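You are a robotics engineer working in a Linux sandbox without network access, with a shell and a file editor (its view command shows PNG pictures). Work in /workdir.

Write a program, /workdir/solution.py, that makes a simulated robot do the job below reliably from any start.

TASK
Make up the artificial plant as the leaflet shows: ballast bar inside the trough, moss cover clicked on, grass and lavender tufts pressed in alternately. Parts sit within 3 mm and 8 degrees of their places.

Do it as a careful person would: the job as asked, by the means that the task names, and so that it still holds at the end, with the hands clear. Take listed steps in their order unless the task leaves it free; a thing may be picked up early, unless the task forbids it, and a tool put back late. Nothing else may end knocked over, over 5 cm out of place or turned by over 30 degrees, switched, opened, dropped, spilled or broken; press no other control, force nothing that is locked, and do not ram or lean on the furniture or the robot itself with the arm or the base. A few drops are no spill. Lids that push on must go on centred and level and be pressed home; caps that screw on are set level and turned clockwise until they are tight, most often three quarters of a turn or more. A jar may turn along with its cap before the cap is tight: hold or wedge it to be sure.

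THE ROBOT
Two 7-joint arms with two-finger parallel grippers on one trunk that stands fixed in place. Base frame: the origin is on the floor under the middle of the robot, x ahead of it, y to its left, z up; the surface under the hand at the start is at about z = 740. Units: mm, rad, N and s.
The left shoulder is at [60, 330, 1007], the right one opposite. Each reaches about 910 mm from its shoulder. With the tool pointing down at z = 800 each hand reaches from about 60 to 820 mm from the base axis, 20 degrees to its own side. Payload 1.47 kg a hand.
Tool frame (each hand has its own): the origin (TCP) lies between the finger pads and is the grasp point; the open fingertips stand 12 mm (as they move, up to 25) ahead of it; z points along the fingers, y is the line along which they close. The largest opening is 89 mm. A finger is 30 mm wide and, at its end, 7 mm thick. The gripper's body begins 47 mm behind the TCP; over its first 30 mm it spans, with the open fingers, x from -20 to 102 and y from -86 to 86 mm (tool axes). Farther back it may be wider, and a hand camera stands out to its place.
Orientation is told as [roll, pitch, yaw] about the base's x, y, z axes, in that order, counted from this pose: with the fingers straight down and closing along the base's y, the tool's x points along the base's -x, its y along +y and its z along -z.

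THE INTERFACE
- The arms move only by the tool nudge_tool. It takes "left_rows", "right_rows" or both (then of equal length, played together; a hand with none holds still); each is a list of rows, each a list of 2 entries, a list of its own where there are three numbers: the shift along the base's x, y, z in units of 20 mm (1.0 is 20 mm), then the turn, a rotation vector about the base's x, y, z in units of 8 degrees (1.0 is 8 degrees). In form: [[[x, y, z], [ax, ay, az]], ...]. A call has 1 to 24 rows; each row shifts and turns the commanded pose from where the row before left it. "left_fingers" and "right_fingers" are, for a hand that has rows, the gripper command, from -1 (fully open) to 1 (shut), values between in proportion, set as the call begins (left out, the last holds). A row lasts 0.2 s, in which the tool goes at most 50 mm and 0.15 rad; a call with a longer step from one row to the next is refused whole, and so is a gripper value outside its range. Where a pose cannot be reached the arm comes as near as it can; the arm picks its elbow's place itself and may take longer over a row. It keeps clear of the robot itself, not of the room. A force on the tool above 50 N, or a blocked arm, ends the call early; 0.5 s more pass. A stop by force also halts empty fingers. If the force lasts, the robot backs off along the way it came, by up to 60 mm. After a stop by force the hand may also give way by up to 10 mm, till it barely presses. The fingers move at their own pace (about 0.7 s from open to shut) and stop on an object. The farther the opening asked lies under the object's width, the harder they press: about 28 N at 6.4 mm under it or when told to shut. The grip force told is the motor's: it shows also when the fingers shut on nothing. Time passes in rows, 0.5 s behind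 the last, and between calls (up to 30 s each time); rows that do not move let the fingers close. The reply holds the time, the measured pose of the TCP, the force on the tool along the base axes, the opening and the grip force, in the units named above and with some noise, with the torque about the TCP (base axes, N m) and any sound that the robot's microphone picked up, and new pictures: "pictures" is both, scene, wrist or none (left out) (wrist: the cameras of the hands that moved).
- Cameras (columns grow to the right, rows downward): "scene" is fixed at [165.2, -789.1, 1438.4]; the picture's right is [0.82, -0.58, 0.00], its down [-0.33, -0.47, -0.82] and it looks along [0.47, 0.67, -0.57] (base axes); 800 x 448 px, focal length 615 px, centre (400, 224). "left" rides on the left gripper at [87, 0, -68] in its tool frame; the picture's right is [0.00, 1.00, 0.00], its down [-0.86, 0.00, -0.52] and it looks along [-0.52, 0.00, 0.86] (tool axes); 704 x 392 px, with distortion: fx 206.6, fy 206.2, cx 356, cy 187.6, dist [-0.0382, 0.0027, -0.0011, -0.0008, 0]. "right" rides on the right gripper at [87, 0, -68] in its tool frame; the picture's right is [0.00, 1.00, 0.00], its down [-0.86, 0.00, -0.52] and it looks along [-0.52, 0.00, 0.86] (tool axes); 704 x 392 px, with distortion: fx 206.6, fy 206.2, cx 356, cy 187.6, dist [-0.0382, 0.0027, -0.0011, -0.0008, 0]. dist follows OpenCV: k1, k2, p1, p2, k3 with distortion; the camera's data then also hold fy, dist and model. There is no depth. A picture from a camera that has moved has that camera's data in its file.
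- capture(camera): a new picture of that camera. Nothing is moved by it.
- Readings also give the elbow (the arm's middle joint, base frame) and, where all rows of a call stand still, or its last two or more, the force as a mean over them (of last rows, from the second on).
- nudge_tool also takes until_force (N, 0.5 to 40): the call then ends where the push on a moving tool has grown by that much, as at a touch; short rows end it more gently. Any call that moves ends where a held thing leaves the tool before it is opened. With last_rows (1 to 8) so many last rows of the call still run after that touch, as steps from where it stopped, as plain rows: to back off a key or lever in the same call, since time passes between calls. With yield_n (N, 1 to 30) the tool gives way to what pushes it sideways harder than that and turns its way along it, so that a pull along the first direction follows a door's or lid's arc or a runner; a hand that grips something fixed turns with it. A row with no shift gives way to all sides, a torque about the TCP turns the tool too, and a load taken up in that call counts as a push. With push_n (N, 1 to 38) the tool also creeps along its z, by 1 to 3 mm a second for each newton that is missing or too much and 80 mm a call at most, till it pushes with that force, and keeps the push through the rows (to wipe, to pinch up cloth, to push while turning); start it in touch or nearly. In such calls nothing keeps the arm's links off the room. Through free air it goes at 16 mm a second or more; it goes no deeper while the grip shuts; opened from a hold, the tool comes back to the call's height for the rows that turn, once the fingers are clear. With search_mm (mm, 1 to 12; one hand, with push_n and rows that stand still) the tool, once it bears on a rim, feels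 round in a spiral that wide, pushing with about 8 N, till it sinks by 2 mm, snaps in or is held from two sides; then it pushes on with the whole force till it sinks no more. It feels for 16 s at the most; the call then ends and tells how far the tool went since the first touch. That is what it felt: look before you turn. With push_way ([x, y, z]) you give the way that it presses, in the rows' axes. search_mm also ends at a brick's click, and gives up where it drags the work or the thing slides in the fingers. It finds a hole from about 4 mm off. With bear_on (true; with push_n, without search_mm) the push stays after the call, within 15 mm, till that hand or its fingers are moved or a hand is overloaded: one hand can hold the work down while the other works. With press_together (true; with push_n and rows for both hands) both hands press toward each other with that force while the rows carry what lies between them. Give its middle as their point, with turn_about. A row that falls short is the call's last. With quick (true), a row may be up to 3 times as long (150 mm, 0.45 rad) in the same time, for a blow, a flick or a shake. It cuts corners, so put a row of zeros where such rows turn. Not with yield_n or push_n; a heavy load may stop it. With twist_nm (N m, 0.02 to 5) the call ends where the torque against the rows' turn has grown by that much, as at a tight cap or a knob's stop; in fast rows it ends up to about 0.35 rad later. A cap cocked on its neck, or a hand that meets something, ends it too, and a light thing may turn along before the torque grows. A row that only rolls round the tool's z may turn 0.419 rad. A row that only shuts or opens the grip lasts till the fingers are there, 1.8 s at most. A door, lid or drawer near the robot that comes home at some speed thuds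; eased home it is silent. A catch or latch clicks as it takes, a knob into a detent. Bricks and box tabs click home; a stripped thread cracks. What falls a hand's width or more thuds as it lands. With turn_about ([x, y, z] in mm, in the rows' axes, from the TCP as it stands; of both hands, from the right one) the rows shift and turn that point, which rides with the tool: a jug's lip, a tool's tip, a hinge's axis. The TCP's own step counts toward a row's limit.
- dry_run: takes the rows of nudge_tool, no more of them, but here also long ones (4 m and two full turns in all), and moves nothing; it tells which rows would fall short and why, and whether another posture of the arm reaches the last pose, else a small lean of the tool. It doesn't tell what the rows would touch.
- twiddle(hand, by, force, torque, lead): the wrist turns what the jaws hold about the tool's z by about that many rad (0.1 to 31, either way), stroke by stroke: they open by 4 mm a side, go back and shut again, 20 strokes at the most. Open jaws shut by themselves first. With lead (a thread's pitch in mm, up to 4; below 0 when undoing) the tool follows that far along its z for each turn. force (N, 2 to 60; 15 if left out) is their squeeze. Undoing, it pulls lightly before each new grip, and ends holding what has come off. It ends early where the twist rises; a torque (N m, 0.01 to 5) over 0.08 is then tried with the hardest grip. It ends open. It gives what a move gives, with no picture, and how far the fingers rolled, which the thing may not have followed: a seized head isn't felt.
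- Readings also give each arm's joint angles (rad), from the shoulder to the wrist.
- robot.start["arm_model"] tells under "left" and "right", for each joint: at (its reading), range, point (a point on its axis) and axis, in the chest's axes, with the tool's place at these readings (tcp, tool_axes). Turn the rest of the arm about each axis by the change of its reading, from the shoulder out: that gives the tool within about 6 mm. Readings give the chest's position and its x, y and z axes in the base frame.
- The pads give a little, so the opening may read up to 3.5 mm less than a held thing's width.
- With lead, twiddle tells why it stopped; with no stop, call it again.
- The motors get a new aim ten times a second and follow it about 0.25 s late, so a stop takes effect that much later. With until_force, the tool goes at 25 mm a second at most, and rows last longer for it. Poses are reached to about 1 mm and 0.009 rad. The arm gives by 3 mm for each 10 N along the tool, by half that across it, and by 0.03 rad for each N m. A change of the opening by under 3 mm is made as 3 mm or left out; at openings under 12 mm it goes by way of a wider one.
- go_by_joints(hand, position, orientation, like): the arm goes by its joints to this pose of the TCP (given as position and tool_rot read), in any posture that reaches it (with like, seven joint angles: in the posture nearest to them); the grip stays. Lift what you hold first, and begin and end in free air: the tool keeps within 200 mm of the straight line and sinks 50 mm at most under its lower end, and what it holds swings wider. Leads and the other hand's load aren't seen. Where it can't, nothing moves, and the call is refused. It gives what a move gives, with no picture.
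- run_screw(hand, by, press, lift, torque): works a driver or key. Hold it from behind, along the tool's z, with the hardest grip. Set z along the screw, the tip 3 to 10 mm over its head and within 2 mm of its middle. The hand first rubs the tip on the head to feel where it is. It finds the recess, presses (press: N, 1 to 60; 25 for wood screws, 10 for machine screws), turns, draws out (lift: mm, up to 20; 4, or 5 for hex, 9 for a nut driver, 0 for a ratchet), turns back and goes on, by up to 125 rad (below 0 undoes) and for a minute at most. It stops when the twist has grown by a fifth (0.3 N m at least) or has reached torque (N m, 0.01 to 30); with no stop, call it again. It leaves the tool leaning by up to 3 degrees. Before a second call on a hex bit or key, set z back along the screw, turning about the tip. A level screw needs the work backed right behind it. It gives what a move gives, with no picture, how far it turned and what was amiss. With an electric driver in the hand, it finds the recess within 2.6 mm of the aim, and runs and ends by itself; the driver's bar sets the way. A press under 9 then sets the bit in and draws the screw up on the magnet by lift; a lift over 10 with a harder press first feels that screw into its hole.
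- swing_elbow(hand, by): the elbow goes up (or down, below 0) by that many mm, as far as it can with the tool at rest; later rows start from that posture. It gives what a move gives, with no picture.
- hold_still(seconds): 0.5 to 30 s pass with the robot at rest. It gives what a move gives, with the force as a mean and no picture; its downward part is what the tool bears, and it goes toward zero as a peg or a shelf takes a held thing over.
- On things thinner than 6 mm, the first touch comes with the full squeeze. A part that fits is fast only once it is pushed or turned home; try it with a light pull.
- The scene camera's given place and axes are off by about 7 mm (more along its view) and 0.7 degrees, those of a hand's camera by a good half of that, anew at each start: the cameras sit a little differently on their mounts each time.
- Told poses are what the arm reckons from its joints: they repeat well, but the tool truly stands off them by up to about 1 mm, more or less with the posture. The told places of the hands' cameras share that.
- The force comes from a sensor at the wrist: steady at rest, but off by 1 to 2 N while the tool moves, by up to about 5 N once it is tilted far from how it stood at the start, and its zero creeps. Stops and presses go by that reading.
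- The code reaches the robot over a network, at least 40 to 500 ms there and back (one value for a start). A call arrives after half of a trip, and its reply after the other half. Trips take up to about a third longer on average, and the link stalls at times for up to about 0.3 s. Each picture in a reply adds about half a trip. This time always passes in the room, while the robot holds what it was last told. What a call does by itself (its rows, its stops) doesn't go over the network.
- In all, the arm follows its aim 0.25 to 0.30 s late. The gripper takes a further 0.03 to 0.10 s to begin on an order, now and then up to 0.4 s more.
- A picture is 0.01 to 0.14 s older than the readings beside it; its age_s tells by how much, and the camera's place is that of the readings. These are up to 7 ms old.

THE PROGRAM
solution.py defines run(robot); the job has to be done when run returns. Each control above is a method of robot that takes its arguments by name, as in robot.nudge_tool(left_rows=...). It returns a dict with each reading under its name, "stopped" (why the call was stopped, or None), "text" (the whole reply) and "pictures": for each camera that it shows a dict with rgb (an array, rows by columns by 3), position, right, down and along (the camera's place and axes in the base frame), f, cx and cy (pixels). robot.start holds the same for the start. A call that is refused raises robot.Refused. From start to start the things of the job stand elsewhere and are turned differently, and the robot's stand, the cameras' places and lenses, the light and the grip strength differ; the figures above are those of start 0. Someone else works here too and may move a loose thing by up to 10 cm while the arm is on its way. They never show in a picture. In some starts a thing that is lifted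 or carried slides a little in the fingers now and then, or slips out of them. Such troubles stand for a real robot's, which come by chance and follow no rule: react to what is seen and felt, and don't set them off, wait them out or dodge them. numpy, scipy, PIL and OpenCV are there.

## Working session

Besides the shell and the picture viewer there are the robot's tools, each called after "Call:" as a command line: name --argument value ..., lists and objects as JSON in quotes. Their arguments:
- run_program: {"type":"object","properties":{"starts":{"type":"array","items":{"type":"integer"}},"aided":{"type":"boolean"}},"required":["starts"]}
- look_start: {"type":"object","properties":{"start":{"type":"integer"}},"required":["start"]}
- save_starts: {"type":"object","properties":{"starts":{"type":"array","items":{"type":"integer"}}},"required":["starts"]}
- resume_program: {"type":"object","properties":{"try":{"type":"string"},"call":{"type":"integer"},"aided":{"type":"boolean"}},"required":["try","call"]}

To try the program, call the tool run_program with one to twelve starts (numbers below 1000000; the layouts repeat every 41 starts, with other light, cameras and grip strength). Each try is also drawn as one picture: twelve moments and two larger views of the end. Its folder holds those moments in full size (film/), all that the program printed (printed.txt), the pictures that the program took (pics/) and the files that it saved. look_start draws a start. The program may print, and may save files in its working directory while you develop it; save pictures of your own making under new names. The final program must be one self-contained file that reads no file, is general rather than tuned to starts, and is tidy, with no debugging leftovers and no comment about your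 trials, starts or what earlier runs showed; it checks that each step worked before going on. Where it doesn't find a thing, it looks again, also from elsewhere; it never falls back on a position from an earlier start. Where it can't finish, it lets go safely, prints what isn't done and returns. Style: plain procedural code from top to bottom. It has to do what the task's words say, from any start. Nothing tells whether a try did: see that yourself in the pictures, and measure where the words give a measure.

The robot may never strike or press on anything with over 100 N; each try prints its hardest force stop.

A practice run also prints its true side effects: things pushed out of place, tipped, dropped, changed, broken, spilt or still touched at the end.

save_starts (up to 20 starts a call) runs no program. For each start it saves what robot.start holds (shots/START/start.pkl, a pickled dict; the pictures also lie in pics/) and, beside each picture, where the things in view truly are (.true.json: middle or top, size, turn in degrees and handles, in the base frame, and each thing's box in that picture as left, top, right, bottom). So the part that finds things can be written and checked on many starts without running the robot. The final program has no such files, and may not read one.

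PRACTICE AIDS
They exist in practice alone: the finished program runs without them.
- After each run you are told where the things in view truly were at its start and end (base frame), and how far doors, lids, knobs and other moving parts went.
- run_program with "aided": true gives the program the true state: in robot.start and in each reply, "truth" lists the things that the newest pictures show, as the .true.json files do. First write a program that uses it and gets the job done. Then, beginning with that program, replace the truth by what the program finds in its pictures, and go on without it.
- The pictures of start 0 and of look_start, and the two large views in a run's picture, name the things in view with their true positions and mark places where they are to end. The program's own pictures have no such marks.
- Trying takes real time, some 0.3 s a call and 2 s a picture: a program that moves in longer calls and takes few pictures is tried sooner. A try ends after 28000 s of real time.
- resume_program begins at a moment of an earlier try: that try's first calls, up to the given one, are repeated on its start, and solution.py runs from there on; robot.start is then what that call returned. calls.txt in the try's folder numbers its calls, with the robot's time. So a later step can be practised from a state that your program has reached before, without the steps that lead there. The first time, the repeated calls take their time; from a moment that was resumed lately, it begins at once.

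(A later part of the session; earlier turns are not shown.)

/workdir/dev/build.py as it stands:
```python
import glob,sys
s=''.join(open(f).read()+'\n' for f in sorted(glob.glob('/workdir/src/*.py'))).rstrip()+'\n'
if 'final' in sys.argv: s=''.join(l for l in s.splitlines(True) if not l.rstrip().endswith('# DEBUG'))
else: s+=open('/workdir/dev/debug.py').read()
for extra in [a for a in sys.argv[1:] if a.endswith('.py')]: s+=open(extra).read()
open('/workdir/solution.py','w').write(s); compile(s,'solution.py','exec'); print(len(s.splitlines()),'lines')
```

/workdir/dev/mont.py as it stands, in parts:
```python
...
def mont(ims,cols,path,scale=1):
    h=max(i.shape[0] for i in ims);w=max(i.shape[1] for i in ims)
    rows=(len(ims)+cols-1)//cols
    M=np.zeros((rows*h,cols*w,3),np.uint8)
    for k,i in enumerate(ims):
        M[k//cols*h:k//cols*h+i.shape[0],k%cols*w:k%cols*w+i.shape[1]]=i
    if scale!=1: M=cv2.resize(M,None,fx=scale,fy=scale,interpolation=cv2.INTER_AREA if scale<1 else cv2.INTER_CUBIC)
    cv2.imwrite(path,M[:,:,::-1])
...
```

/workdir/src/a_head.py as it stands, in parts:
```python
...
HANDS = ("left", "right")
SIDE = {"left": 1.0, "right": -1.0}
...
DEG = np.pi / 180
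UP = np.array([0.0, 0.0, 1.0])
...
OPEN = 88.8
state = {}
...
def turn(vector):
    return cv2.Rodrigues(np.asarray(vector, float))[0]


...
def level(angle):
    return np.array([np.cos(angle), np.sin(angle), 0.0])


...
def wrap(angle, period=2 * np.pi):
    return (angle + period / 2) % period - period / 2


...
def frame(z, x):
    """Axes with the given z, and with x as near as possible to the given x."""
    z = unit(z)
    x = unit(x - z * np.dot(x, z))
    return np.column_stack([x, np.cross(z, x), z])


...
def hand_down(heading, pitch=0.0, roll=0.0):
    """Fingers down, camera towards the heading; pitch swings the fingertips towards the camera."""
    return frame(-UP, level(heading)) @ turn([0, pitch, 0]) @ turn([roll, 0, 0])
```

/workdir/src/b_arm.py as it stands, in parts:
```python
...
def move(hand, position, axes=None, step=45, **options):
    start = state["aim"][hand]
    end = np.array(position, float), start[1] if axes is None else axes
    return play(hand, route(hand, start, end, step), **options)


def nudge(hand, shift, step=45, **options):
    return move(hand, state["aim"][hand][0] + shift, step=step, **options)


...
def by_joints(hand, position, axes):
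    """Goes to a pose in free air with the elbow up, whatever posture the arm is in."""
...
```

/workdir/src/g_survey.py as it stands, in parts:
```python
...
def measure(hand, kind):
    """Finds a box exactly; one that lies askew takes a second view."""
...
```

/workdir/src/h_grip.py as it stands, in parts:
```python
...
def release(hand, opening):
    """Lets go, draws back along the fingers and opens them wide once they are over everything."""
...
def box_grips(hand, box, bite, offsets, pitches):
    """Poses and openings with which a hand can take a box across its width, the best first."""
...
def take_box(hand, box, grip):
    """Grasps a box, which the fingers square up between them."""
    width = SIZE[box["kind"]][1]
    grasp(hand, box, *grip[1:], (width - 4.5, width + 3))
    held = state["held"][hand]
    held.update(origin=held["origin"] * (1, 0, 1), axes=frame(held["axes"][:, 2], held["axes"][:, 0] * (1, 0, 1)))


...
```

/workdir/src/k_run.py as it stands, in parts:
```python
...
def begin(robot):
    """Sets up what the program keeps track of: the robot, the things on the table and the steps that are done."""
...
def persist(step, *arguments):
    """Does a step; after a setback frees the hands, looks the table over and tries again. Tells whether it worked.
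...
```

Call:
run_program --starts '[245,223,224,225,226,227,228,229,230,231,232,233]'

```text
start 245: the program ran to its end; ended at 1311 s after 665 calls; force stops 0; side effects: none; picture: runs/046_start245/film.png
truly, at the start (base frame, mm): plant trough middle [580.0, -199.0, 765.0], turned 158.0 degrees; ballast bar middle [758.0, -494.0, 754.0], turned -155.0 degrees; moss cover middle [574.0, -383.0, 748.0], turned -4.0 degrees; grass tuft middle [609.0, -23.0, 753.0], turned 145.0 degrees; lavender tuft middle [614.0, 244.0, 753.0], turned 9.0 degrees; grass tuft middle [718.0, -48.0, 753.0], turned -179.0 degrees; lavender tuft middle [729.0, 247.0, 753.0], turned -169.0 degrees; grass tuft middle [521.0, -24.0, 753.0], turned 12.0 degrees; lavender tuft middle [387.0, 38.0, 753.0], turned -85.0 degrees; grass tuft middle [476.0, 233.0, 759.0], turned -128.0 degrees; tuft rack middle [550.0, 145.0, 748.0], turned -90.0 degrees
truly, at the end (base frame, mm): plant trough middle [584.0, -199.0, 765.0], turned 157.0 degrees; moss cover middle [584.0, -199.0, 791.0], turned -23.0 degrees; grass tuft middle [620.0, -214.0, 832.0], turned -130.0 degrees; lavender tuft middle [512.0, -169.0, 832.0], turned 169.0 degrees; grass tuft middle [548.0, -184.0, 832.0], turned -68.0 degrees; lavender tuft middle [584.0, -199.0, 832.0], turned -98.0 degrees; grass tuft middle [692.0, -244.0, 832.0], turned -102.0 degrees; lavender tuft middle [656.0, -229.0, 832.0], turned -151.0 degrees; grass tuft middle [476.0, -154.0, 832.0], turned -134.0 degrees; tuft rack middle [550.0, 145.0, 748.0], turned -90.0 degrees
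truly, parts that move: light switch rocker turns from -7 (shut) to 7 (open) degrees: 7 at the start, 7 to 7 on the way, 7 at the end
Setback: something is in the way of the fingers at the cover.
The plant is made up.

start 223: the program ran to its end; ended at 1127 s after 678 calls; force stops 0; side effects: none; picture: runs/046_start223/film.png
truly, at the start (base frame, mm): plant trough middle [681.0, 178.0, 765.0], turned -89.0 degrees; ballast bar middle [715.0, -411.0, 754.0], turned 129.0 degrees; moss cover middle [453.0, -35.0, 748.0], turned 16.0 degrees; grass tuft middle [351.0, 121.0, 753.0], turned -84.0 degrees; lavender tuft middle [576.0, 223.0, 790.0], turned 137.0 degrees; grass tuft middle [427.0, 91.0, 753.0], turned 173.0 degrees; lavender tuft middle [696.0, -132.0, 753.0], turned -15.0 degrees; grass tuft middle [362.0, 216.0, 753.0], turned 32.0 degrees; lavender tuft middle [520.0, 310.0, 762.0], turned 172.0 degrees; grass tuft middle [480.0, 207.0, 753.0], turned -5.0 degrees; tuft rack middle [550.0, 195.0, 748.0], turned -90.0 degrees
truly, at the end (base frame, mm): plant trough middle [542.0, -340.0, 765.0], turned -30.0 degrees; moss cover middle [542.0, -340.0, 791.0], turned -30.0 degrees; grass tuft middle [576.0, -359.0, 832.0], turned -141.0 degrees; lavender tuft middle [474.0, -301.0, 832.0], turned 16.0 degrees; grass tuft middle [643.0, -398.0, 832.0], turned -135.0 degrees; lavender tuft middle [542.0, -340.0, 832.0], turned -135.0 degrees; grass tuft middle [508.0, -321.0, 832.0], turned -98.0 degrees; lavender tuft middle [610.0, -379.0, 832.0], turned -134.0 degrees; grass tuft middle [440.0, -282.0, 832.0], turned -10.0 degrees; tuft rack middle [550.0, 195.0, 748.0], turned -90.0 degrees
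truly, parts that move: light switch rocker turns from -7 (shut) to 7 (open) degrees: 7 at the start, 7 to 7 on the way, 7 at the end
The plant is made up.

start 224: the program ran to its end; ended at 1446 s after 861 calls; force stops 0; side effects: none; picture: runs/046_start224/film.png
truly, at the start (base frame, mm): plant trough middle [578.0, 114.0, 765.0], turned 166.0 degrees; ballast bar middle [693.0, -247.0, 754.0], turned -7.0 degrees; moss cover middle [607.0, -68.0, 748.0], turned 16.0 degrees; grass tuft middle [439.0, 286.0, 753.0], turned -48.0 degrees; lavender tuft middle [725.0, 260.0, 760.0], turned 94.0 degrees; grass tuft middle [439.0, 454.0, 753.0], turned 106.0 degrees; lavender tuft middle [814.0, 400.0, 753.0], turned -94.0 degrees; grass tuft middle [627.0, 540.0, 753.0], turned 11.0 degrees; lavender tuft middle [590.0, 298.0, 761.0], turned -86.0 degrees; grass tuft middle [772.0, 177.0, 753.0], turned 146.0 degrees; tuft rack middle [650.0, 345.0, 748.0], turned -90.0 degrees
truly, at the end (base frame, mm): plant trough middle [564.0, -220.0, 765.0], turned -180.0 degrees; moss cover middle [564.0, -220.0, 791.0], turned -180.0 degrees; grass tuft middle [603.0, -220.0, 832.0], turned -171.0 degrees; lavender tuft middle [564.0, -220.0, 832.0], turned -90.0 degrees; grass tuft middle [525.0, -221.0, 832.0], turned -108.0 degrees; lavender tuft middle [486.0, -221.0, 832.0], turned -105.0 degrees; grass tuft middle [681.0, -220.0, 832.0], turned -76.0 degrees; lavender tuft middle [642.0, -220.0, 832.0], turned 135.0 degrees; grass tuft middle [447.0, -221.0, 832.0], turned 11.0 degrees; tuft rack middle [650.0, 345.0, 748.0], turned -90.0 degrees
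truly, parts that move: light switch rocker turns from -7 (shut) to 7 (open) degrees: 7 at the start, 7 to 7 on the way, 7 at the end
Setback: the grass slipped out of the left hand.
Setback: the grass slipped out of the left hand.
Setback: the grass slipped out of the left hand.
Setback: no grass tuft is to be seen.
Setback: the tuft does not sit well in the right hand.
The plant is made up.

start 225: the program ran to its end; ended at 1226 s after 683 calls; force stops 0; side effects: none; picture: runs/046_start225/film.png
truly, at the start (base frame, mm): plant trough middle [406.0, -121.0, 765.0], turned -150.0 degrees; ballast bar middle [424.0, -526.0, 754.0], turned 51.0 degrees; moss cover middle [535.0, -271.0, 748.0], turned -179.0 degrees; grass tuft middle [713.0, -5.0, 753.0], turned 11.0 degrees; lavender tuft middle [635.0, -19.0, 753.0], turned -23.0 degrees; grass tuft middle [396.0, 75.0, 753.0], turned -134.0 degrees; lavender tuft middle [651.0, -157.0, 753.0], turned -98.0 degrees; grass tuft middle [747.0, 165.0, 753.0], turned 5.0 degrees; lavender tuft middle [342.0, 223.0, 753.0], turned -98.0 degrees; grass tuft middle [471.0, 54.0, 753.0], turned 0.0 degrees; tuft rack middle [550.0, 145.0, 748.0], turned -90.0 degrees; leaflet middle [869.0, -130.0, 873.0], turned -90.0 degrees
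truly, at the end (base frame, mm): plant trough middle [443.0, -359.0, 765.0], turned -90.0 degrees; moss cover middle [443.0, -359.0, 791.0], turned -90.0 degrees; grass tuft middle [442.0, -242.0, 832.0], turned -16.0 degrees; lavender tuft middle [443.0, -437.0, 832.0], turned -165.0 degrees; grass tuft middle [443.0, -476.0, 832.0], turned 165.0 degrees; lavender tuft middle [442.0, -281.0, 832.0], turned 15.0 degrees; grass tuft middle [442.0, -320.0, 832.0], turned 14.0 degrees; lavender tuft middle [443.0, -359.0, 832.0], turned -152.0 degrees; grass tuft middle [443.0, -398.0, 832.0], turned -167.0 degrees; tuft rack middle [550.0, 145.0, 748.0], turned -90.0 degrees
Setback: the lavender slipped out of the left hand.
The plant is made up.

start 226: the program ran to its end; ended at 1110 s after 591 calls; force stops 0; side effects: none; picture: runs/046_start226/film.png
truly, at the start (base frame, mm): plant trough middle [457.0, -152.0, 765.0], turned -35.0 degrees; ballast bar middle [555.0, -473.0, 754.0], turned -138.0 degrees; moss cover middle [563.0, -327.0, 748.0], turned 3.0 degrees; grass tuft middle [643.0, -88.0, 753.0], turned -178.0 degrees; lavender tuft middle [545.0, 340.0, 753.0], turned -6.0 degrees; grass tuft middle [408.0, 27.0, 753.0], turned -144.0 degrees; lavender tuft middle [705.0, 111.0, 753.0], turned 168.0 degrees; grass tuft middle [674.0, -217.0, 753.0], turned -55.0 degrees; lavender tuft middle [647.0, 241.0, 753.0], turned -49.0 degrees; grass tuft middle [694.0, -7.0, 753.0], turned -139.0 degrees; tuft rack middle [550.0, 145.0, 748.0], turned -90.0 degrees
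truly, at the end (base frame, mm): plant trough middle [485.0, -319.0, 765.0], turned -60.0 degrees; moss cover middle [485.0, -319.0, 791.0], turned 120.0 degrees; grass tuft middle [465.0, -285.0, 832.0], turned -164.0 degrees; lavender tuft middle [446.0, -251.0, 832.0], turned -136.0 degrees; grass tuft middle [543.0, -420.0, 832.0], turned -160.0 degrees; lavender tuft middle [524.0, -386.0, 832.0], turned 166.0 degrees; grass tuft middle [426.0, -217.0, 832.0], turned 165.0 degrees; lavender tuft middle [485.0, -319.0, 832.0], turned -161.0 degrees; grass tuft middle [504.0, -353.0, 832.0], turned -120.0 degrees; tuft rack middle [550.0, 145.0, 748.0], turned -90.0 degrees
truly, parts that move: light switch rocker turns from -7 (shut) to 7 (open) degrees: 7 at the start, 7 to 7 on the way, 7 at the end
The plant is made up.

start 227: the program ran to its end; ended at 1302 s after 703 calls; force stops 0; side effects: none; picture: runs/046_start227/film.png
truly, at the start (base frame, mm): plant trough middle [565.0, 58.0, 765.0], turned -89.0 degrees; ballast bar middle [578.0, -335.0, 754.0], turned -17.0 degrees; moss cover middle [576.0, -181.0, 748.0], turned -14.0 degrees; grass tuft middle [317.0, 320.0, 753.0], turned -86.0 degrees; lavender tuft middle [450.0, 361.0, 753.0], turned -161.0 degrees; grass tuft middle [663.0, 531.0, 753.0], turned -94.0 degrees; lavender tuft middle [711.0, 380.0, 753.0], turned 84.0 degrees; grass tuft middle [442.0, 36.0, 753.0], turned 171.0 degrees; lavender tuft middle [664.0, 193.0, 753.0], turned -177.0 degrees; grass tuft middle [662.0, 20.0, 753.0], turned -145.0 degrees; tuft rack middle [550.0, 345.0, 748.0], turned -90.0 degrees
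truly, at the end (base frame, mm): plant trough middle [583.0, -321.0, 765.0], turned -90.0 degrees; moss cover middle [583.0, -321.0, 791.0], turned -90.0 degrees; grass tuft middle [582.0, -204.0, 832.0], turned -8.0 degrees; lavender tuft middle [583.0, -321.0, 832.0], turned 15.0 degrees; grass tuft middle [583.0, -360.0, 832.0], turned -165.0 degrees; lavender tuft middle [582.0, -243.0, 832.0], turned 2.0 degrees; grass tuft middle [583.0, -438.0, 832.0], turned -133.0 degrees; lavender tuft middle [583.0, -399.0, 832.0], turned -165.0 degrees; grass tuft middle [583.0, -282.0, 832.0], turned -49.0 degrees; tuft rack middle [550.0, 345.0, 748.0], turned -90.0 degrees
truly, parts that move: light switch rocker turns from -7 (shut) to 7 (open) degrees: 7 at the start, 7 to 7 on the way, 7 at the end
Setback: the grass slipped out of the left hand.
Setback: the grass slipped out of the right hand.
The plant is made up.

start 228: the program ran to its end; ended at 1727 s after 1032 calls; force stops 0; side effects: none; picture: runs/046_start228/film.png
truly, at the start (base frame, mm): plant trough middle [549.0, -82.0, 765.0], turned -81.0 degrees; ballast bar middle [691.0, -146.0, 754.0], turned -112.0 degrees; moss cover middle [581.0, -331.0, 748.0], turned 12.0 degrees; grass tuft middle [721.0, 159.0, 753.0], turned 101.0 degrees; lavender tuft middle [619.0, 179.0, 753.0], turned 3.0 degrees; grass tuft middle [697.0, 278.0, 753.0], turned 122.0 degrees; lavender tuft middle [596.0, 329.0, 753.0], turned -65.0 degrees; grass tuft middle [456.0, 187.0, 753.0], turned -8.0 degrees; lavender tuft middle [418.0, -4.0, 753.0], turned -23.0 degrees; grass tuft middle [692.0, 51.0, 753.0], turned -55.0 degrees; tuft rack middle [550.0, 195.0, 748.0], turned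 -90.0 degrees
truly, at the end (base frame, mm): plant trough middle [621.0, -300.0, 765.0], turned -90.0 degrees; moss cover middle [621.0, -300.0, 791.0], turned 90.0 degrees; grass tuft middle [621.0, -183.0, 832.0], turned 45.0 degrees; lavender tuft middle [621.0, -222.0, 832.0], turned -74.0 degrees; grass tuft middle [621.0, -417.0, 832.0], turned -157.0 degrees; lavender tuft middle [621.0, -300.0, 832.0], turned -116.0 degrees; grass tuft middle [621.0, -339.0, 832.0], turned -165.0 degrees; lavender tuft middle [621.0, -378.0, 832.0], turned 107.0 degrees; grass tuft middle [621.0, -261.0, 832.0], turned -6.0 degrees; tuft rack middle [550.0, 195.0, 748.0], turned -90.0 degrees
truly, parts that move: light switch rocker turns from -7 (shut) to 7 (open) degrees: 7 at the start, 7 to 7 on the way, 7 at the end
Setback: the bar slipped out of the right hand.
Setback: the left camera's views of the planter do not agree.
Setback: the left camera's views of the planter do not agree.
Setback: the tuft does not sit well in the right hand.
Setback: the lavender slipped out of the right hand.
Setback: the tuft does not sit well in the right hand.
The plant is made up.

start 229: the program ran to its end; ended at 1128 s after 641 calls; force stops 0; side effects: none; picture: runs/046_start229/film.png
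truly, at the start (base frame, mm): plant trough middle [610.0, 20.0, 765.0], turned -90.0 degrees; ballast bar middle [503.0, -8.0, 754.0], turned 99.0 degrees; moss cover middle [579.0, -222.0, 748.0], turned -12.0 degrees; grass tuft middle [474.0, 178.0, 753.0], turned -25.0 degrees; lavender tuft middle [660.0, 496.0, 753.0], turned -53.0 degrees; grass tuft middle [452.0, 331.0, 753.0], turned -92.0 degrees; lavender tuft middle [695.0, 155.0, 753.0], turned 132.0 degrees; grass tuft middle [367.0, 217.0, 753.0], turned 92.0 degrees; lavender tuft middle [681.0, 228.0, 753.0], turned -43.0 degrees; grass tuft middle [821.0, 283.0, 753.0], turned 40.0 degrees; tuft rack middle [600.0, 295.0, 748.0], turned -90.0 degrees
truly, at the end (base frame, mm): plant trough middle [642.0, -261.0, 765.0], turned -90.0 degrees; moss cover middle [642.0, -261.0, 791.0], turned -90.0 degrees; grass tuft middle [641.0, -378.0, 832.0], turned -167.0 degrees; lavender tuft middle [641.0, -339.0, 832.0], turned -166.0 degrees; grass tuft middle [641.0, -300.0, 832.0], turned -8.0 degrees; lavender tuft middle [642.0, -261.0, 832.0], turned -40.0 degrees; grass tuft middle [642.0, -144.0, 832.0], turned 98.0 degrees; lavender tuft middle [642.0, -183.0, 832.0], turned 139.0 degrees; grass tuft middle [642.0, -222.0, 832.0], turned -42.0 degrees; tuft rack middle [600.0, 295.0, 748.0], turned -90.0 degrees
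truly, parts that move: light switch rocker turns from -7 (shut) to 7 (open) degrees: 7 at the start, 7 to 7 on the way, 7 at the end
The plant is made up.

start 230: the program ran to its end; ended at 1026 s after 619 calls; force stops 0; side effects: none; picture: runs/046_start230/film.png
truly, at the start (base frame, mm): plant trough middle [425.0, -129.0, 765.0], turned 2.0 degrees; ballast bar middle [667.0, -437.0, 754.0], turned -5.0 degrees; moss cover middle [439.0, -288.0, 748.0], turned 12.0 degrees; grass tuft middle [330.0, 152.0, 753.0], turned 55.0 degrees; lavender tuft middle [573.0, 386.0, 753.0], turned -2.0 degrees; grass tuft middle [751.0, 154.0, 753.0], turned 8.0 degrees; lavender tuft middle [491.0, 334.0, 753.0], turned -34.0 degrees; grass tuft middle [522.0, 4.0, 753.0], turned -20.0 degrees; lavender tuft middle [709.0, 265.0, 753.0], turned -165.0 degrees; grass tuft middle [656.0, -158.0, 753.0], turned -171.0 degrees; tuft rack middle [550.0, 195.0, 748.0], turned -90.0 degrees; leaflet middle [799.0, -135.0, 873.0], turned -90.0 degrees
truly, at the end (base frame, mm): plant trough middle [483.0, -320.0, 765.0], turned -60.0 degrees; moss cover middle [483.0, -320.0, 791.0], turned -60.0 degrees; grass tuft middle [502.0, -354.0, 832.0], turned -159.0 degrees; lavender tuft middle [522.0, -388.0, 832.0], turned -146.0 degrees; grass tuft middle [463.0, -287.0, 832.0], turned -165.0 degrees; lavender tuft middle [443.0, -253.0, 832.0], turned -164.0 degrees; grass tuft middle [424.0, -219.0, 832.0], turned -165.0 degrees; lavender tuft middle [483.0, -320.0, 832.0], turned -135.0 degrees; grass tuft middle [542.0, -421.0, 832.0], turned -101.0 degrees; tuft rack middle [550.0, 195.0, 748.0], turned -90.0 degrees
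The plant is made up.

start 231: the program ran to its end; ended at 1151 s after 670 calls; force stops 0; side effects: none; picture: runs/046_start231/film.png
truly, at the start (base frame, mm): plant trough middle [560.0, -80.0, 765.0], turned -90.0 degrees; ballast bar middle [573.0, -415.0, 754.0], turned 150.0 degrees; moss cover middle [568.0, -301.0, 748.0], turned 2.0 degrees; grass tuft middle [475.0, -21.0, 753.0], turned -154.0 degrees; lavender tuft middle [709.0, 297.0, 760.0], turned 99.0 degrees; grass tuft middle [539.0, 261.0, 753.0], turned 36.0 degrees; lavender tuft middle [380.0, -43.0, 753.0], turned 175.0 degrees; grass tuft middle [447.0, 143.0, 753.0], turned 73.0 degrees; lavender tuft middle [664.0, -108.0, 753.0], turned -135.0 degrees; grass tuft middle [428.0, 252.0, 753.0], turned 104.0 degrees; tuft rack middle [634.0, 219.0, 748.0], turned -90.0 degrees
truly, at the end (base frame, mm): plant trough middle [522.0, -361.0, 765.0], turned -90.0 degrees; moss cover middle [522.0, -361.0, 791.0], turned 90.0 degrees; grass tuft middle [522.0, -478.0, 832.0], turned 162.0 degrees; lavender tuft middle [522.0, -283.0, 832.0], turned 1.0 degrees; grass tuft middle [522.0, -244.0, 832.0], turned -166.0 degrees; lavender tuft middle [522.0, -439.0, 832.0], turned 172.0 degrees; grass tuft middle [522.0, -400.0, 832.0], turned -175.0 degrees; lavender tuft middle [522.0, -361.0, 832.0], turned 133.0 degrees; grass tuft middle [522.0, -322.0, 832.0], turned -24.0 degrees; tuft rack middle [634.0, 219.0, 748.0], turned -90.0 degrees
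The plant is made up.

start 232: the program ran to its end; ended at 1441 s after 858 calls; force stops 0; side effects: none; picture: runs/046_start232/film.png
truly, at the start (base frame, mm): plant trough middle [447.0, -115.0, 765.0], turned -179.0 degrees; ballast bar middle [585.0, -472.0, 754.0], turned 145.0 degrees; moss cover middle [548.0, -317.0, 748.0], turned 9.0 degrees; grass tuft middle [341.0, 172.0, 753.0], turned -122.0 degrees; lavender tuft middle [372.0, 354.0, 753.0], turned 85.0 degrees; grass tuft middle [455.0, -1.0, 753.0], turned 1.0 degrees; lavender tuft middle [632.0, -181.0, 753.0], turned -56.0 degrees; grass tuft middle [509.0, 34.0, 753.0], turned 47.0 degrees; lavender tuft middle [632.0, 201.0, 753.0], turned -177.0 degrees; grass tuft middle [635.0, -23.0, 753.0], turned 142.0 degrees; tuft rack middle [550.0, 195.0, 748.0], turned -90.0 degrees
truly, at the end (base frame, mm): plant trough middle [482.0, -321.0, 765.0], turned 121.0 degrees; moss cover middle [482.0, -321.0, 791.0], turned -60.0 degrees; grass tuft middle [462.0, -287.0, 832.0], turned -164.0 degrees; lavender tuft middle [482.0, -321.0, 832.0], turned 180.0 degrees; grass tuft middle [502.0, -354.0, 832.0], turned -134.0 degrees; lavender tuft middle [443.0, -253.0, 832.0], turned 25.0 degrees; grass tuft middle [541.0, -421.0, 832.0], turned -129.0 degrees; lavender tuft middle [522.0, -388.0, 832.0], turned -146.0 degrees; grass tuft middle [423.0, -220.0, 832.0], turned -149.0 degrees; tuft rack middle [550.0, 195.0, 748.0], turned -90.0 degrees
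Setback: the lavender slipped out of the left hand.
Setback: the lavender slipped out of the left hand.
Setback: the lavender slipped out of the right hand.
Setback: the lavender slipped out of the left hand.
The plant is made up.

start 233: the program ran to its end; ended at 1016 s after 625 calls; force stops 0; side effects: none; picture: runs/046_start233/film.png
truly, at the start (base frame, mm): plant trough middle [471.0, -156.0, 765.0], turned -171.0 degrees; ballast bar middle [760.0, -435.0, 754.0], turned 154.0 degrees; moss cover middle [563.0, -284.0, 748.0], turned 5.0 degrees; grass tuft middle [764.0, 74.0, 753.0], turned -49.0 degrees; lavender tuft middle [552.0, 419.0, 753.0], turned 69.0 degrees; grass tuft middle [567.0, 9.0, 753.0], turned -155.0 degrees; lavender tuft middle [651.0, 12.0, 753.0], turned -161.0 degrees; grass tuft middle [748.0, 211.0, 753.0], turned -26.0 degrees; lavender tuft middle [428.0, 194.0, 753.0], turned -126.0 degrees; grass tuft middle [666.0, 271.0, 759.0], turned 132.0 degrees; tuft rack middle [600.0, 195.0, 748.0], turned -90.0 degrees
truly, at the end (base frame, mm): plant trough middle [542.0, -260.0, 765.0], turned -150.0 degrees; moss cover middle [542.0, -260.0, 791.0], turned 30.0 degrees; grass tuft middle [576.0, -241.0, 832.0], turned -83.0 degrees; lavender tuft middle [542.0, -260.0, 832.0], turned -75.0 degrees; grass tuft middle [441.0, -318.0, 832.0], turned -106.0 degrees; lavender tuft middle [475.0, -299.0, 832.0], turned -85.0 degrees; grass tuft middle [509.0, -280.0, 832.0], turned -64.0 degrees; lavender tuft middle [610.0, -222.0, 832.0], turned -44.0 degrees; grass tuft middle [644.0, -203.0, 832.0], turned 15.0 degrees; tuft rack middle [600.0, 195.0, 748.0], turned -90.0 degrees
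Setback: the fingers did not shut on the cover.
The plant is made up.
```

```bash
cd /workdir && ls runs/046_start245 runs/046_start245/film; ls runs/046_start245/pics | head -50 | tr '\n' ' '; grep -n capture runs/046_start245/calls.txt | head -40 | tr '\n' ';'; cat dev/mont.py
```

```text
runs/046_start245:
calls.txt
film
film.png
pics
printed.txt
solution.py

runs/046_start245/film:
00_0s.png
01_39s.png
02_88s.png
03_130s.png
04_208s.png
05_292s.png
06_454s.png
07_629s.png
08_780s.png
09_916s.png
10_1134s.png
11_1311s.png
000_left.json 000_left.png 000_right.json 000_right.png 000_scene.json 000_scene.png 006_left.json 006_left.png 010_left.json 010_left.png 015_right.json 015_right.png 018_right.json 018_right.png 024_right.json 024_right.png 028_right.json 028_right.png 032_right.json 032_right.png 035_right.json 035_right.png 039_right.json 039_right.png 044_right.json 044_right.png 054_right.json 054_right.png 058_right.json 058_right.png 069_right.json 069_right.png 072_right.json 072_right.png 075_right.json 075_right.png 079_right.json 079_right.png 098_left.json 098_left.png 101_left.json 101_left.png 106_right.json 106_right.png 110_right.json 110_right.png 115_right.json 115_right.png 118_right.json 118_right.png 5:5 10.9 s capture;8:8 14.8 s capture;12:12 20.3 s capture;15:15 24.1 s capture;19:19 35.1 s capture;22:22 40.2 s capture;25:25 45.0 s capture;28:28 49.9 s capture;31:31 55.2 s capture;34:34 61.0 s capture;42:42 76.1 s capture;45:45 82.3 s capture;54:54 99.6 s capture;56:56 101.4 s capture;59:59 104.4 s capture;62:62 108.3 s capture;77:77 138.1 s capture;80:80 141.9 s capture;84:84 150.2 s capture;87:87 154.7 s capture;91:91 165.9 s capture;94:94 169.3 s capture;109:109 199.0 s capture;112:112 203.2 s capture;121:121 221.1 s capture;133:133 243.2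 s capture;137:137 253.0 s capture;140:140 257.9 s capture;143:143 262.6 s capture;146:146 268.7 s capture;149:149 272.5 s capture;153:153 277.8 s capture;156:156 282.2 s capture;160:160 293.6 s capture;163:163 296.8 s capture;176:176 323.1 s capture;179:179 327.5 s capture;192:192 358.5 s capture;195:195 361.3 s capture;198:198 365.8 s capture;import pickle,sys,numpy as np,cv2
def mont(ims,cols,path,scale=1):
    h=max(i.shape[0] for i in ims);w=max(i.shape[1] for i in ims)
    rows=(len(ims)+cols-1)//cols
    M=np.zeros((rows*h,cols*w,3),np.uint8)
    for k,i in enumerate(ims):
        M[k//cols*h:k//cols*h+i.shape[0],k%cols*w:k%cols*w+i.shape[1]]=i
    if scale!=1: M=cv2.resize(M,None,fx=scale,fy=scale,interpolation=cv2.INTER_AREA if scale<1 else cv2.INTER_CUBIC)
    cv2.imwrite(path,M[:,:,::-1])
if __name__=='__main__':
    ims=[pickle.load(open(f'shots/{s}/start.pkl','rb'))['pictures']['scene']['rgb'] for s in range(20)]
    mont(ims,4,'dev/m_scene.png',0.6)
    ims=[pickle.load(open(f'shots/{s}/start.pkl','rb'))['pictures']['left']['rgb'] for s in range(20)]
    mont(ims,4,'dev/m_left.png',0.7)
```

View /workdir/runs/046_start245/film.png

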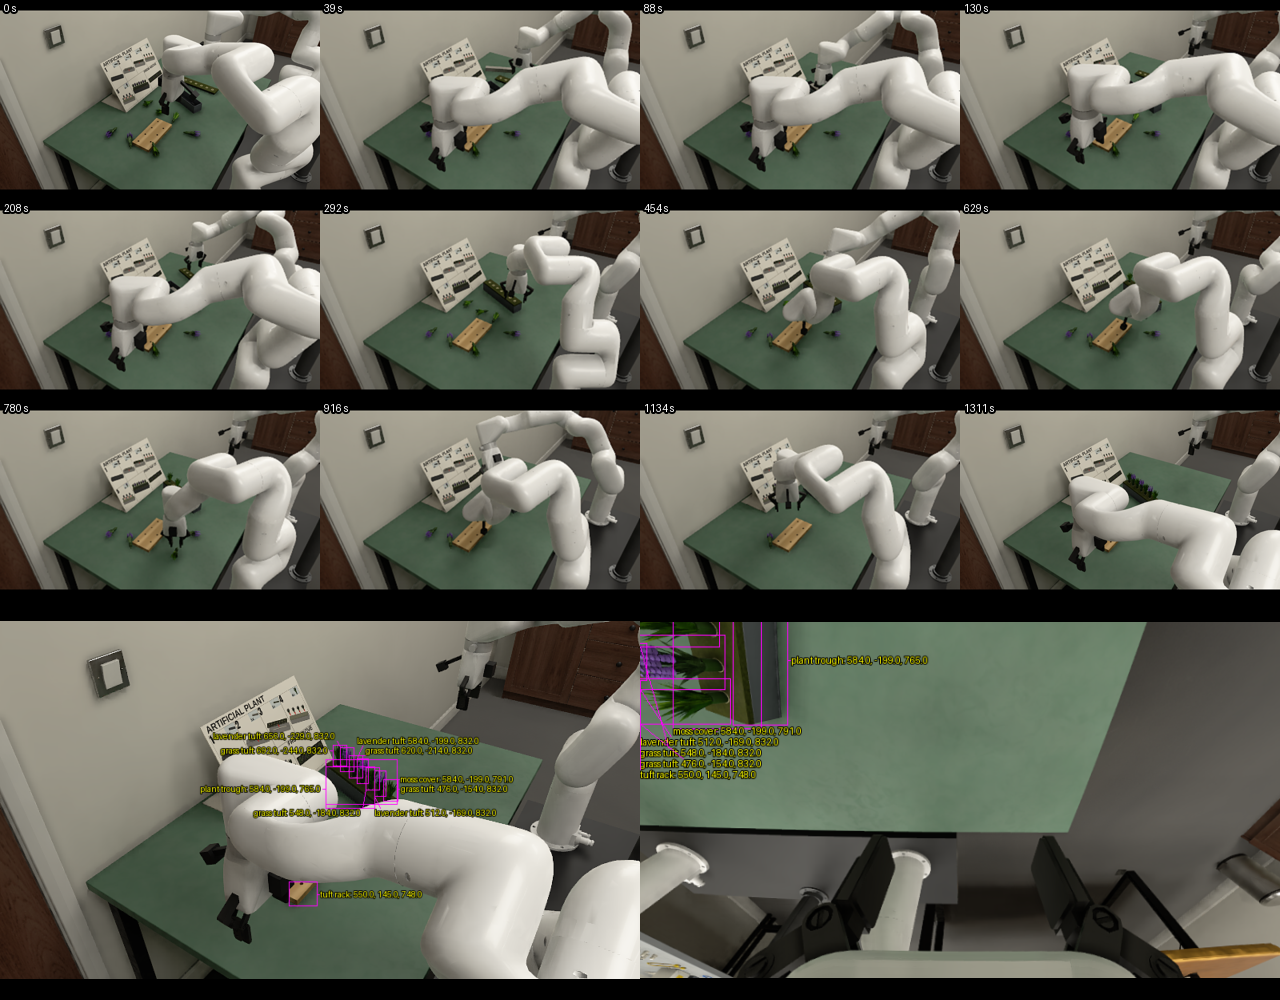

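```bash
cd /workdir && cat > dev/verify.py <<'E'
import sys,glob,cv2,numpy as np
sys.path.insert(0,'dev')
from mont import mont
bars,rows=[],[]
for d in sorted(glob.glob(f'runs/{sys.argv[1]}_*')):
    fs=sorted(glob.glob(d+'/pics/*.png'),key=lambda f:int(f.split('/')[-1].split('_')[0]))
    caps=[int(l.split()[0]) for l in open(d+'/calls.txt') if 'capture' in l]
    fs=fs[len(fs)-len(caps):]
    k=next(i for i in range(1,len(caps)) if caps[i]-caps[i-1]==2 and 'right' in fs[i] and 'right' in fs[i-1])
    for out,f,crop in ((bars,fs[k],(slice(0,330),slice(256,456))),(rows,fs[-2],(slice(0,330),slice(152,560)))):
        im=cv2.imread(f)[:,:,::-1][crop].copy(); im=(255*(im/255.)**0.7).astype(np.uint8)
        cv2.putText(im,d.split('start')[1],(5,20),0,0.6,(255,255,0),2); out.append(im)
mont(bars,6,'dev/a.png',1.25); mont(rows,4,'dev/b.png',0.95)
E
python3 dev/verify.py 046; cmp solution.py runs/046_start245/solution.py && echo "solution.py is the tried file"
```

```text
solution.py is the tried file
```

View /workdir/dev/a.png

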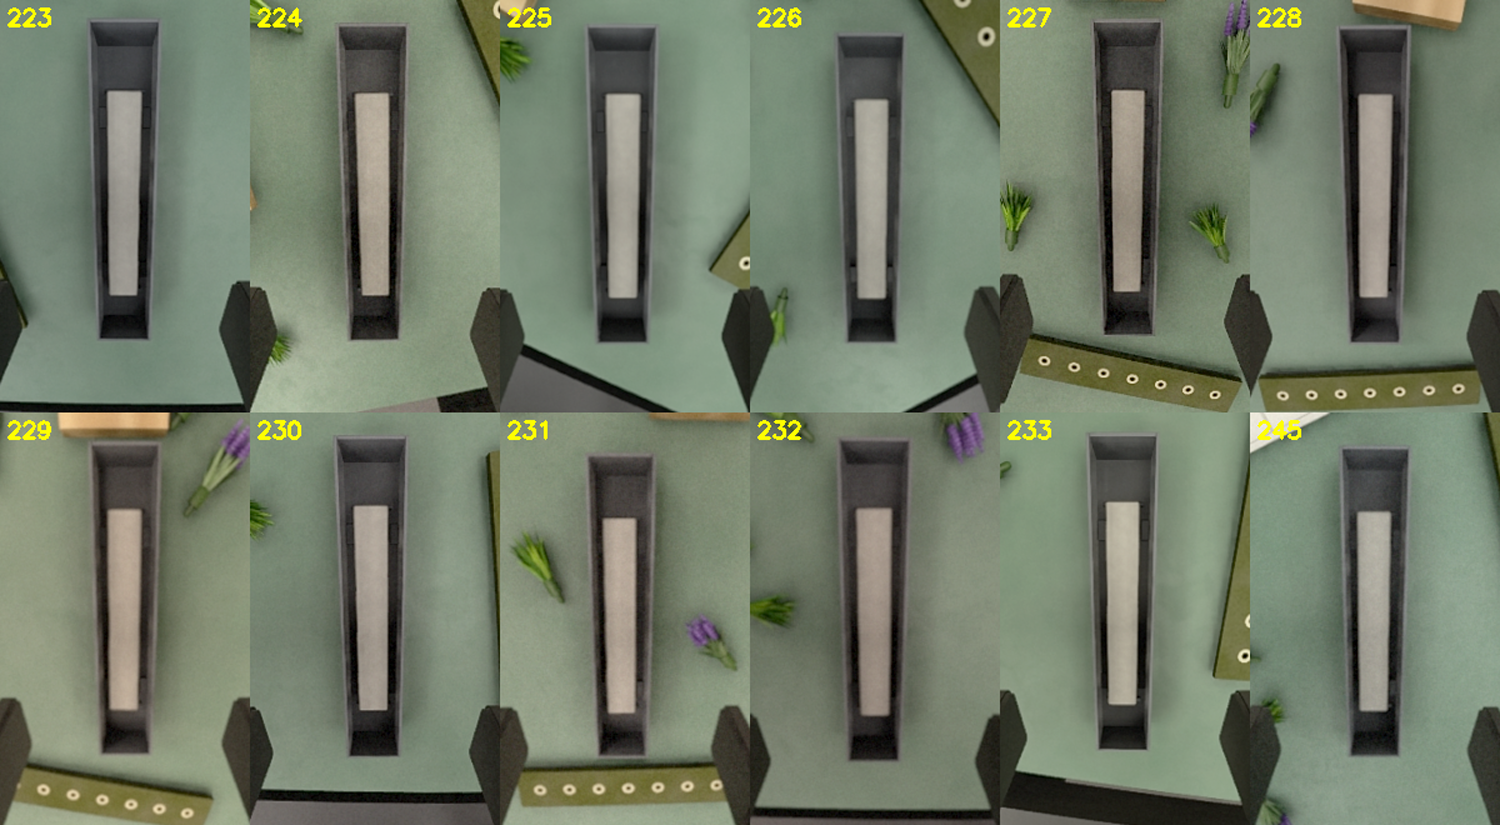

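View /workdir/dev/b.png

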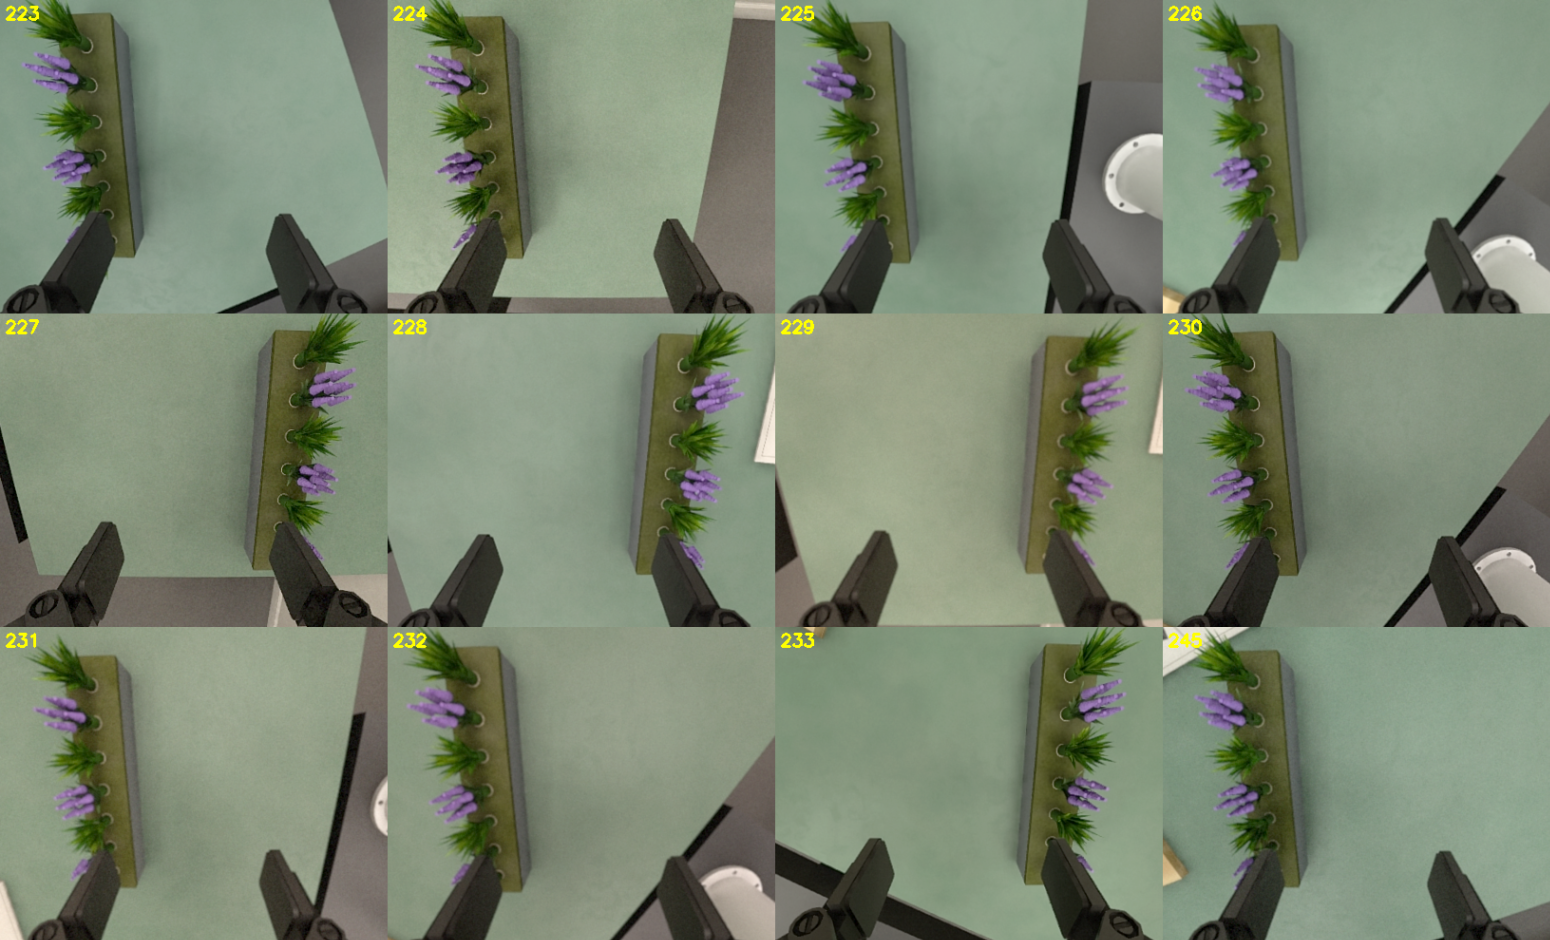

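```bash
cd /workdir && cat > dev/x_fall.py <<'E'

def where():
    r = state["robot"].capture(camera="right")
    t = {t["name"]: t for t in r["truth"]}
    a, b = t.get("plant trough"), t.get("ballast bar")
    if not (a and b): return None
    d = (np.array(b["centre"]) - a["centre"]) @ frame(UP, level(a["yaw"] * DEG))
    return d, round(wrap((b["yaw"] - a["yaw"]) * DEG, np.pi) / DEG, 1), b.get("tilt"), a.get("tilt")
def fall(tilt, roll, sign):
    box = measure("right", "trough")
    grips = box_grips("right", box, 22.5, (0,), (0,))
    take_box("right", box, grips[0])
    nudge("right", 46 * UP, step=20)
    p, a = state["aim"]["right"]
    move("right", p, a @ turn([roll * DEG, tilt * DEG, 0]))
    state["held"]["right"] = None
    state["things"]["trough"] = box
    nudge("right", sign * 40 * box["axes"][:, 0], step=20, opening=OPEN)
    release("right", OPEN)
    measure("right", "trough")
    print("fall", tilt, roll, sign, where())
def run(robot):
    begin(robot)
    for hand in HANDS:
        by_joints(hand, np.array([400, 260 * SIDE[hand], 1030.0]), hand_down(0.0, 12 * DEG))
    persist(survey); persist(calibrate, "right", "cover"); persist(put_bar_in)
    print("before", where())
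    for k, (tilt, roll) in enumerate([(0, 0), (0, 0), (3, 0), (-3, 0), (6, 0), (-6, 0), (10, 0), (-10, 0)]):
        persist(fall, tilt, roll, (-1) ** k)
    persist(free_hands)
E
python3 dev/build.py dev/x_fall.py
```

```text
2087 lines
```

Call:
run_program --starts '[206,212]' --aided true

```text
start 206: the program ran to its end; ended at 331 s after 249 calls; force stops 0; side effects: none; picture: runs/047_start206/film.png
truly, at the start (base frame, mm): plant trough middle [534.0, -152.0, 765.0], turned -8.0 degrees; ballast bar middle [638.0, -423.0, 754.0], turned 162.0 degrees; moss cover middle [573.0, -263.0, 748.0], turned 174.0 degrees; grass tuft middle [477.0, 309.0, 753.0], turned -13.0 degrees; lavender tuft middle [565.0, -14.0, 753.0], turned -89.0 degrees; grass tuft middle [670.0, 50.0, 753.0], turned -88.0 degrees; lavender tuft middle [690.0, 292.0, 753.0], turned 117.0 degrees; grass tuft middle [460.0, -10.0, 753.0], turned 19.0 degrees; lavender tuft middle [306.0, 22.0, 753.0], turned -105.0 degrees; grass tuft middle [673.0, 146.0, 753.0], turned -151.0 degrees; tuft rack middle [550.0, 245.0, 748.0], turned -90.0 degrees
truly, at the end (base frame, mm): plant trough middle [535.0, -164.0, 765.0], turned -7.0 degrees; ballast bar middle [535.0, -163.0, 758.0], turned 173.0 degrees; moss cover middle [573.0, -263.0, 748.0], turned 174.0 degrees; grass tuft middle [477.0, 309.0, 753.0], turned -13.0 degrees; lavender tuft middle [565.0, -14.0, 753.0], turned -89.0 degrees; grass tuft middle [670.0, 50.0, 753.0], turned -88.0 degrees; lavender tuft middle [690.0, 292.0, 753.0], turned 117.0 degrees; grass tuft middle [460.0, -10.0, 753.0], turned 19.0 degrees; lavender tuft middle [306.0, 22.0, 753.0], turned -105.0 degrees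; grass tuft middle [673.0, 146.0, 753.0], turned -151.0 degrees; tuft rack middle [550.0, 245.0, 748.0], turned -90.0 degrees
before (array([ 0.,  0., -7.]), 0.0, 0, 0)
fall 0 0 1 (array([ 0.16, -0.99, -7.  ]), 0.0, 0, 0)
fall 0 0 -1 (array([ 0.,  0., -7.]), 0.0, 0, 0)
fall 3 0 1 (array([ 0.99,  0.16, -7.  ]), -1.0, 0, 0)
fall -3 0 -1 (array([ 0.,  0., -7.]), 0.0, 0, 0)
Setback: the trough slipped out of the right hand.
fall 6 0 1 (array([-0.83, -1.14, -7.  ]), 1.0, 0, 0)
fall -6 0 -1 (array([ 0.,  0., -7.]), 0.0, 0, 0)
fall 10 0 1 (array([ 1.13, -0.85, -7.  ]), 0.0, 0, 0)
fall -10 0 -1 (array([-0.12,  0.99, -7.  ]), 0.0, 0, 0)

start 212: the program ran to its end; ended at 342 s after 262 calls; force stops 0; side effects: none; picture: runs/047_start212/film.png
truly, at the start (base frame, mm): plant trough middle [499.0, -186.0, 765.0], turned -10.0 degrees; ballast bar middle [471.0, -532.0, 754.0], turned -69.0 degrees; moss cover middle [505.0, -333.0, 748.0], turned 18.0 degrees; grass tuft middle [648.0, 306.0, 753.0], turned -112.0 degrees; lavender tuft middle [487.0, -43.0, 753.0], turned -130.0 degrees; grass tuft middle [632.0, 63.0, 753.0], turned -160.0 degrees; lavender tuft middle [369.0, 236.0, 759.0], turned -129.0 degrees; grass tuft middle [601.0, -86.0, 753.0], turned -127.0 degrees; lavender tuft middle [727.0, 190.0, 753.0], turned 107.0 degrees; grass tuft middle [512.0, 179.0, 753.0], turned 175.0 degrees; tuft rack middle [447.0, 166.0, 748.0], turned -79.0 degrees
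truly, at the end (base frame, mm): plant trough middle [490.0, -155.0, 765.0], turned -20.0 degrees; ballast bar middle [489.0, -156.0, 758.0], turned -20.0 degrees; moss cover middle [505.0, -333.0, 748.0], turned 18.0 degrees; grass tuft middle [648.0, 306.0, 753.0], turned -112.0 degrees; lavender tuft middle [487.0, -43.0, 753.0], turned -130.0 degrees; grass tuft middle [632.0, 63.0, 753.0], turned -160.0 degrees; lavender tuft middle [369.0, 236.0, 759.0], turned -129.0 degrees; grass tuft middle [601.0, -86.0, 753.0], turned -127.0 degrees; lavender tuft middle [727.0, 190.0, 753.0], turned 107.0 degrees; grass tuft middle [512.0, 179.0, 753.0], turned 175.0 degrees; tuft rack middle [447.0, 166.0, 748.0], turned -79.0 degrees
Setback: the bar has shifted in the fingers.
before (array([ 0.19, -0.98, -7.  ]), 0.0, 0, 0)
fall 0 0 1 (array([-0.79, -1.17, -7.  ]), -1.0, 0, 0)
fall 0 0 -1 (array([-0.77, -1.19, -7.  ]), 1.0, 0, 0)
fall 3 0 1 (array([-0.21,  0.98, -7.  ]), 0.0, 0, 0)
fall -3 0 -1 (array([ 0.,  0., -7.]), 0.0, 0, 0)
fall 6 0 1 (array([ 0.98,  0.19, -7.  ]), -1.0, 0, 0)
fall -6 0 -1 (array([ 0.,  0., -7.]), 0.0, 0, 0)
fall 10 0 1 (array([-1.91, -0.58, -7.  ]), 0.0, 0, 0)
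fall -10 0 -1 (array([-0.6 , -1.28, -7.  ]), 0.0, 0, 0)
```

```bash
cd /workdir && cp dev/good_045.py solution.py && cmp solution.py runs/046_start245/solution.py && echo restored
```

```text
restored
```

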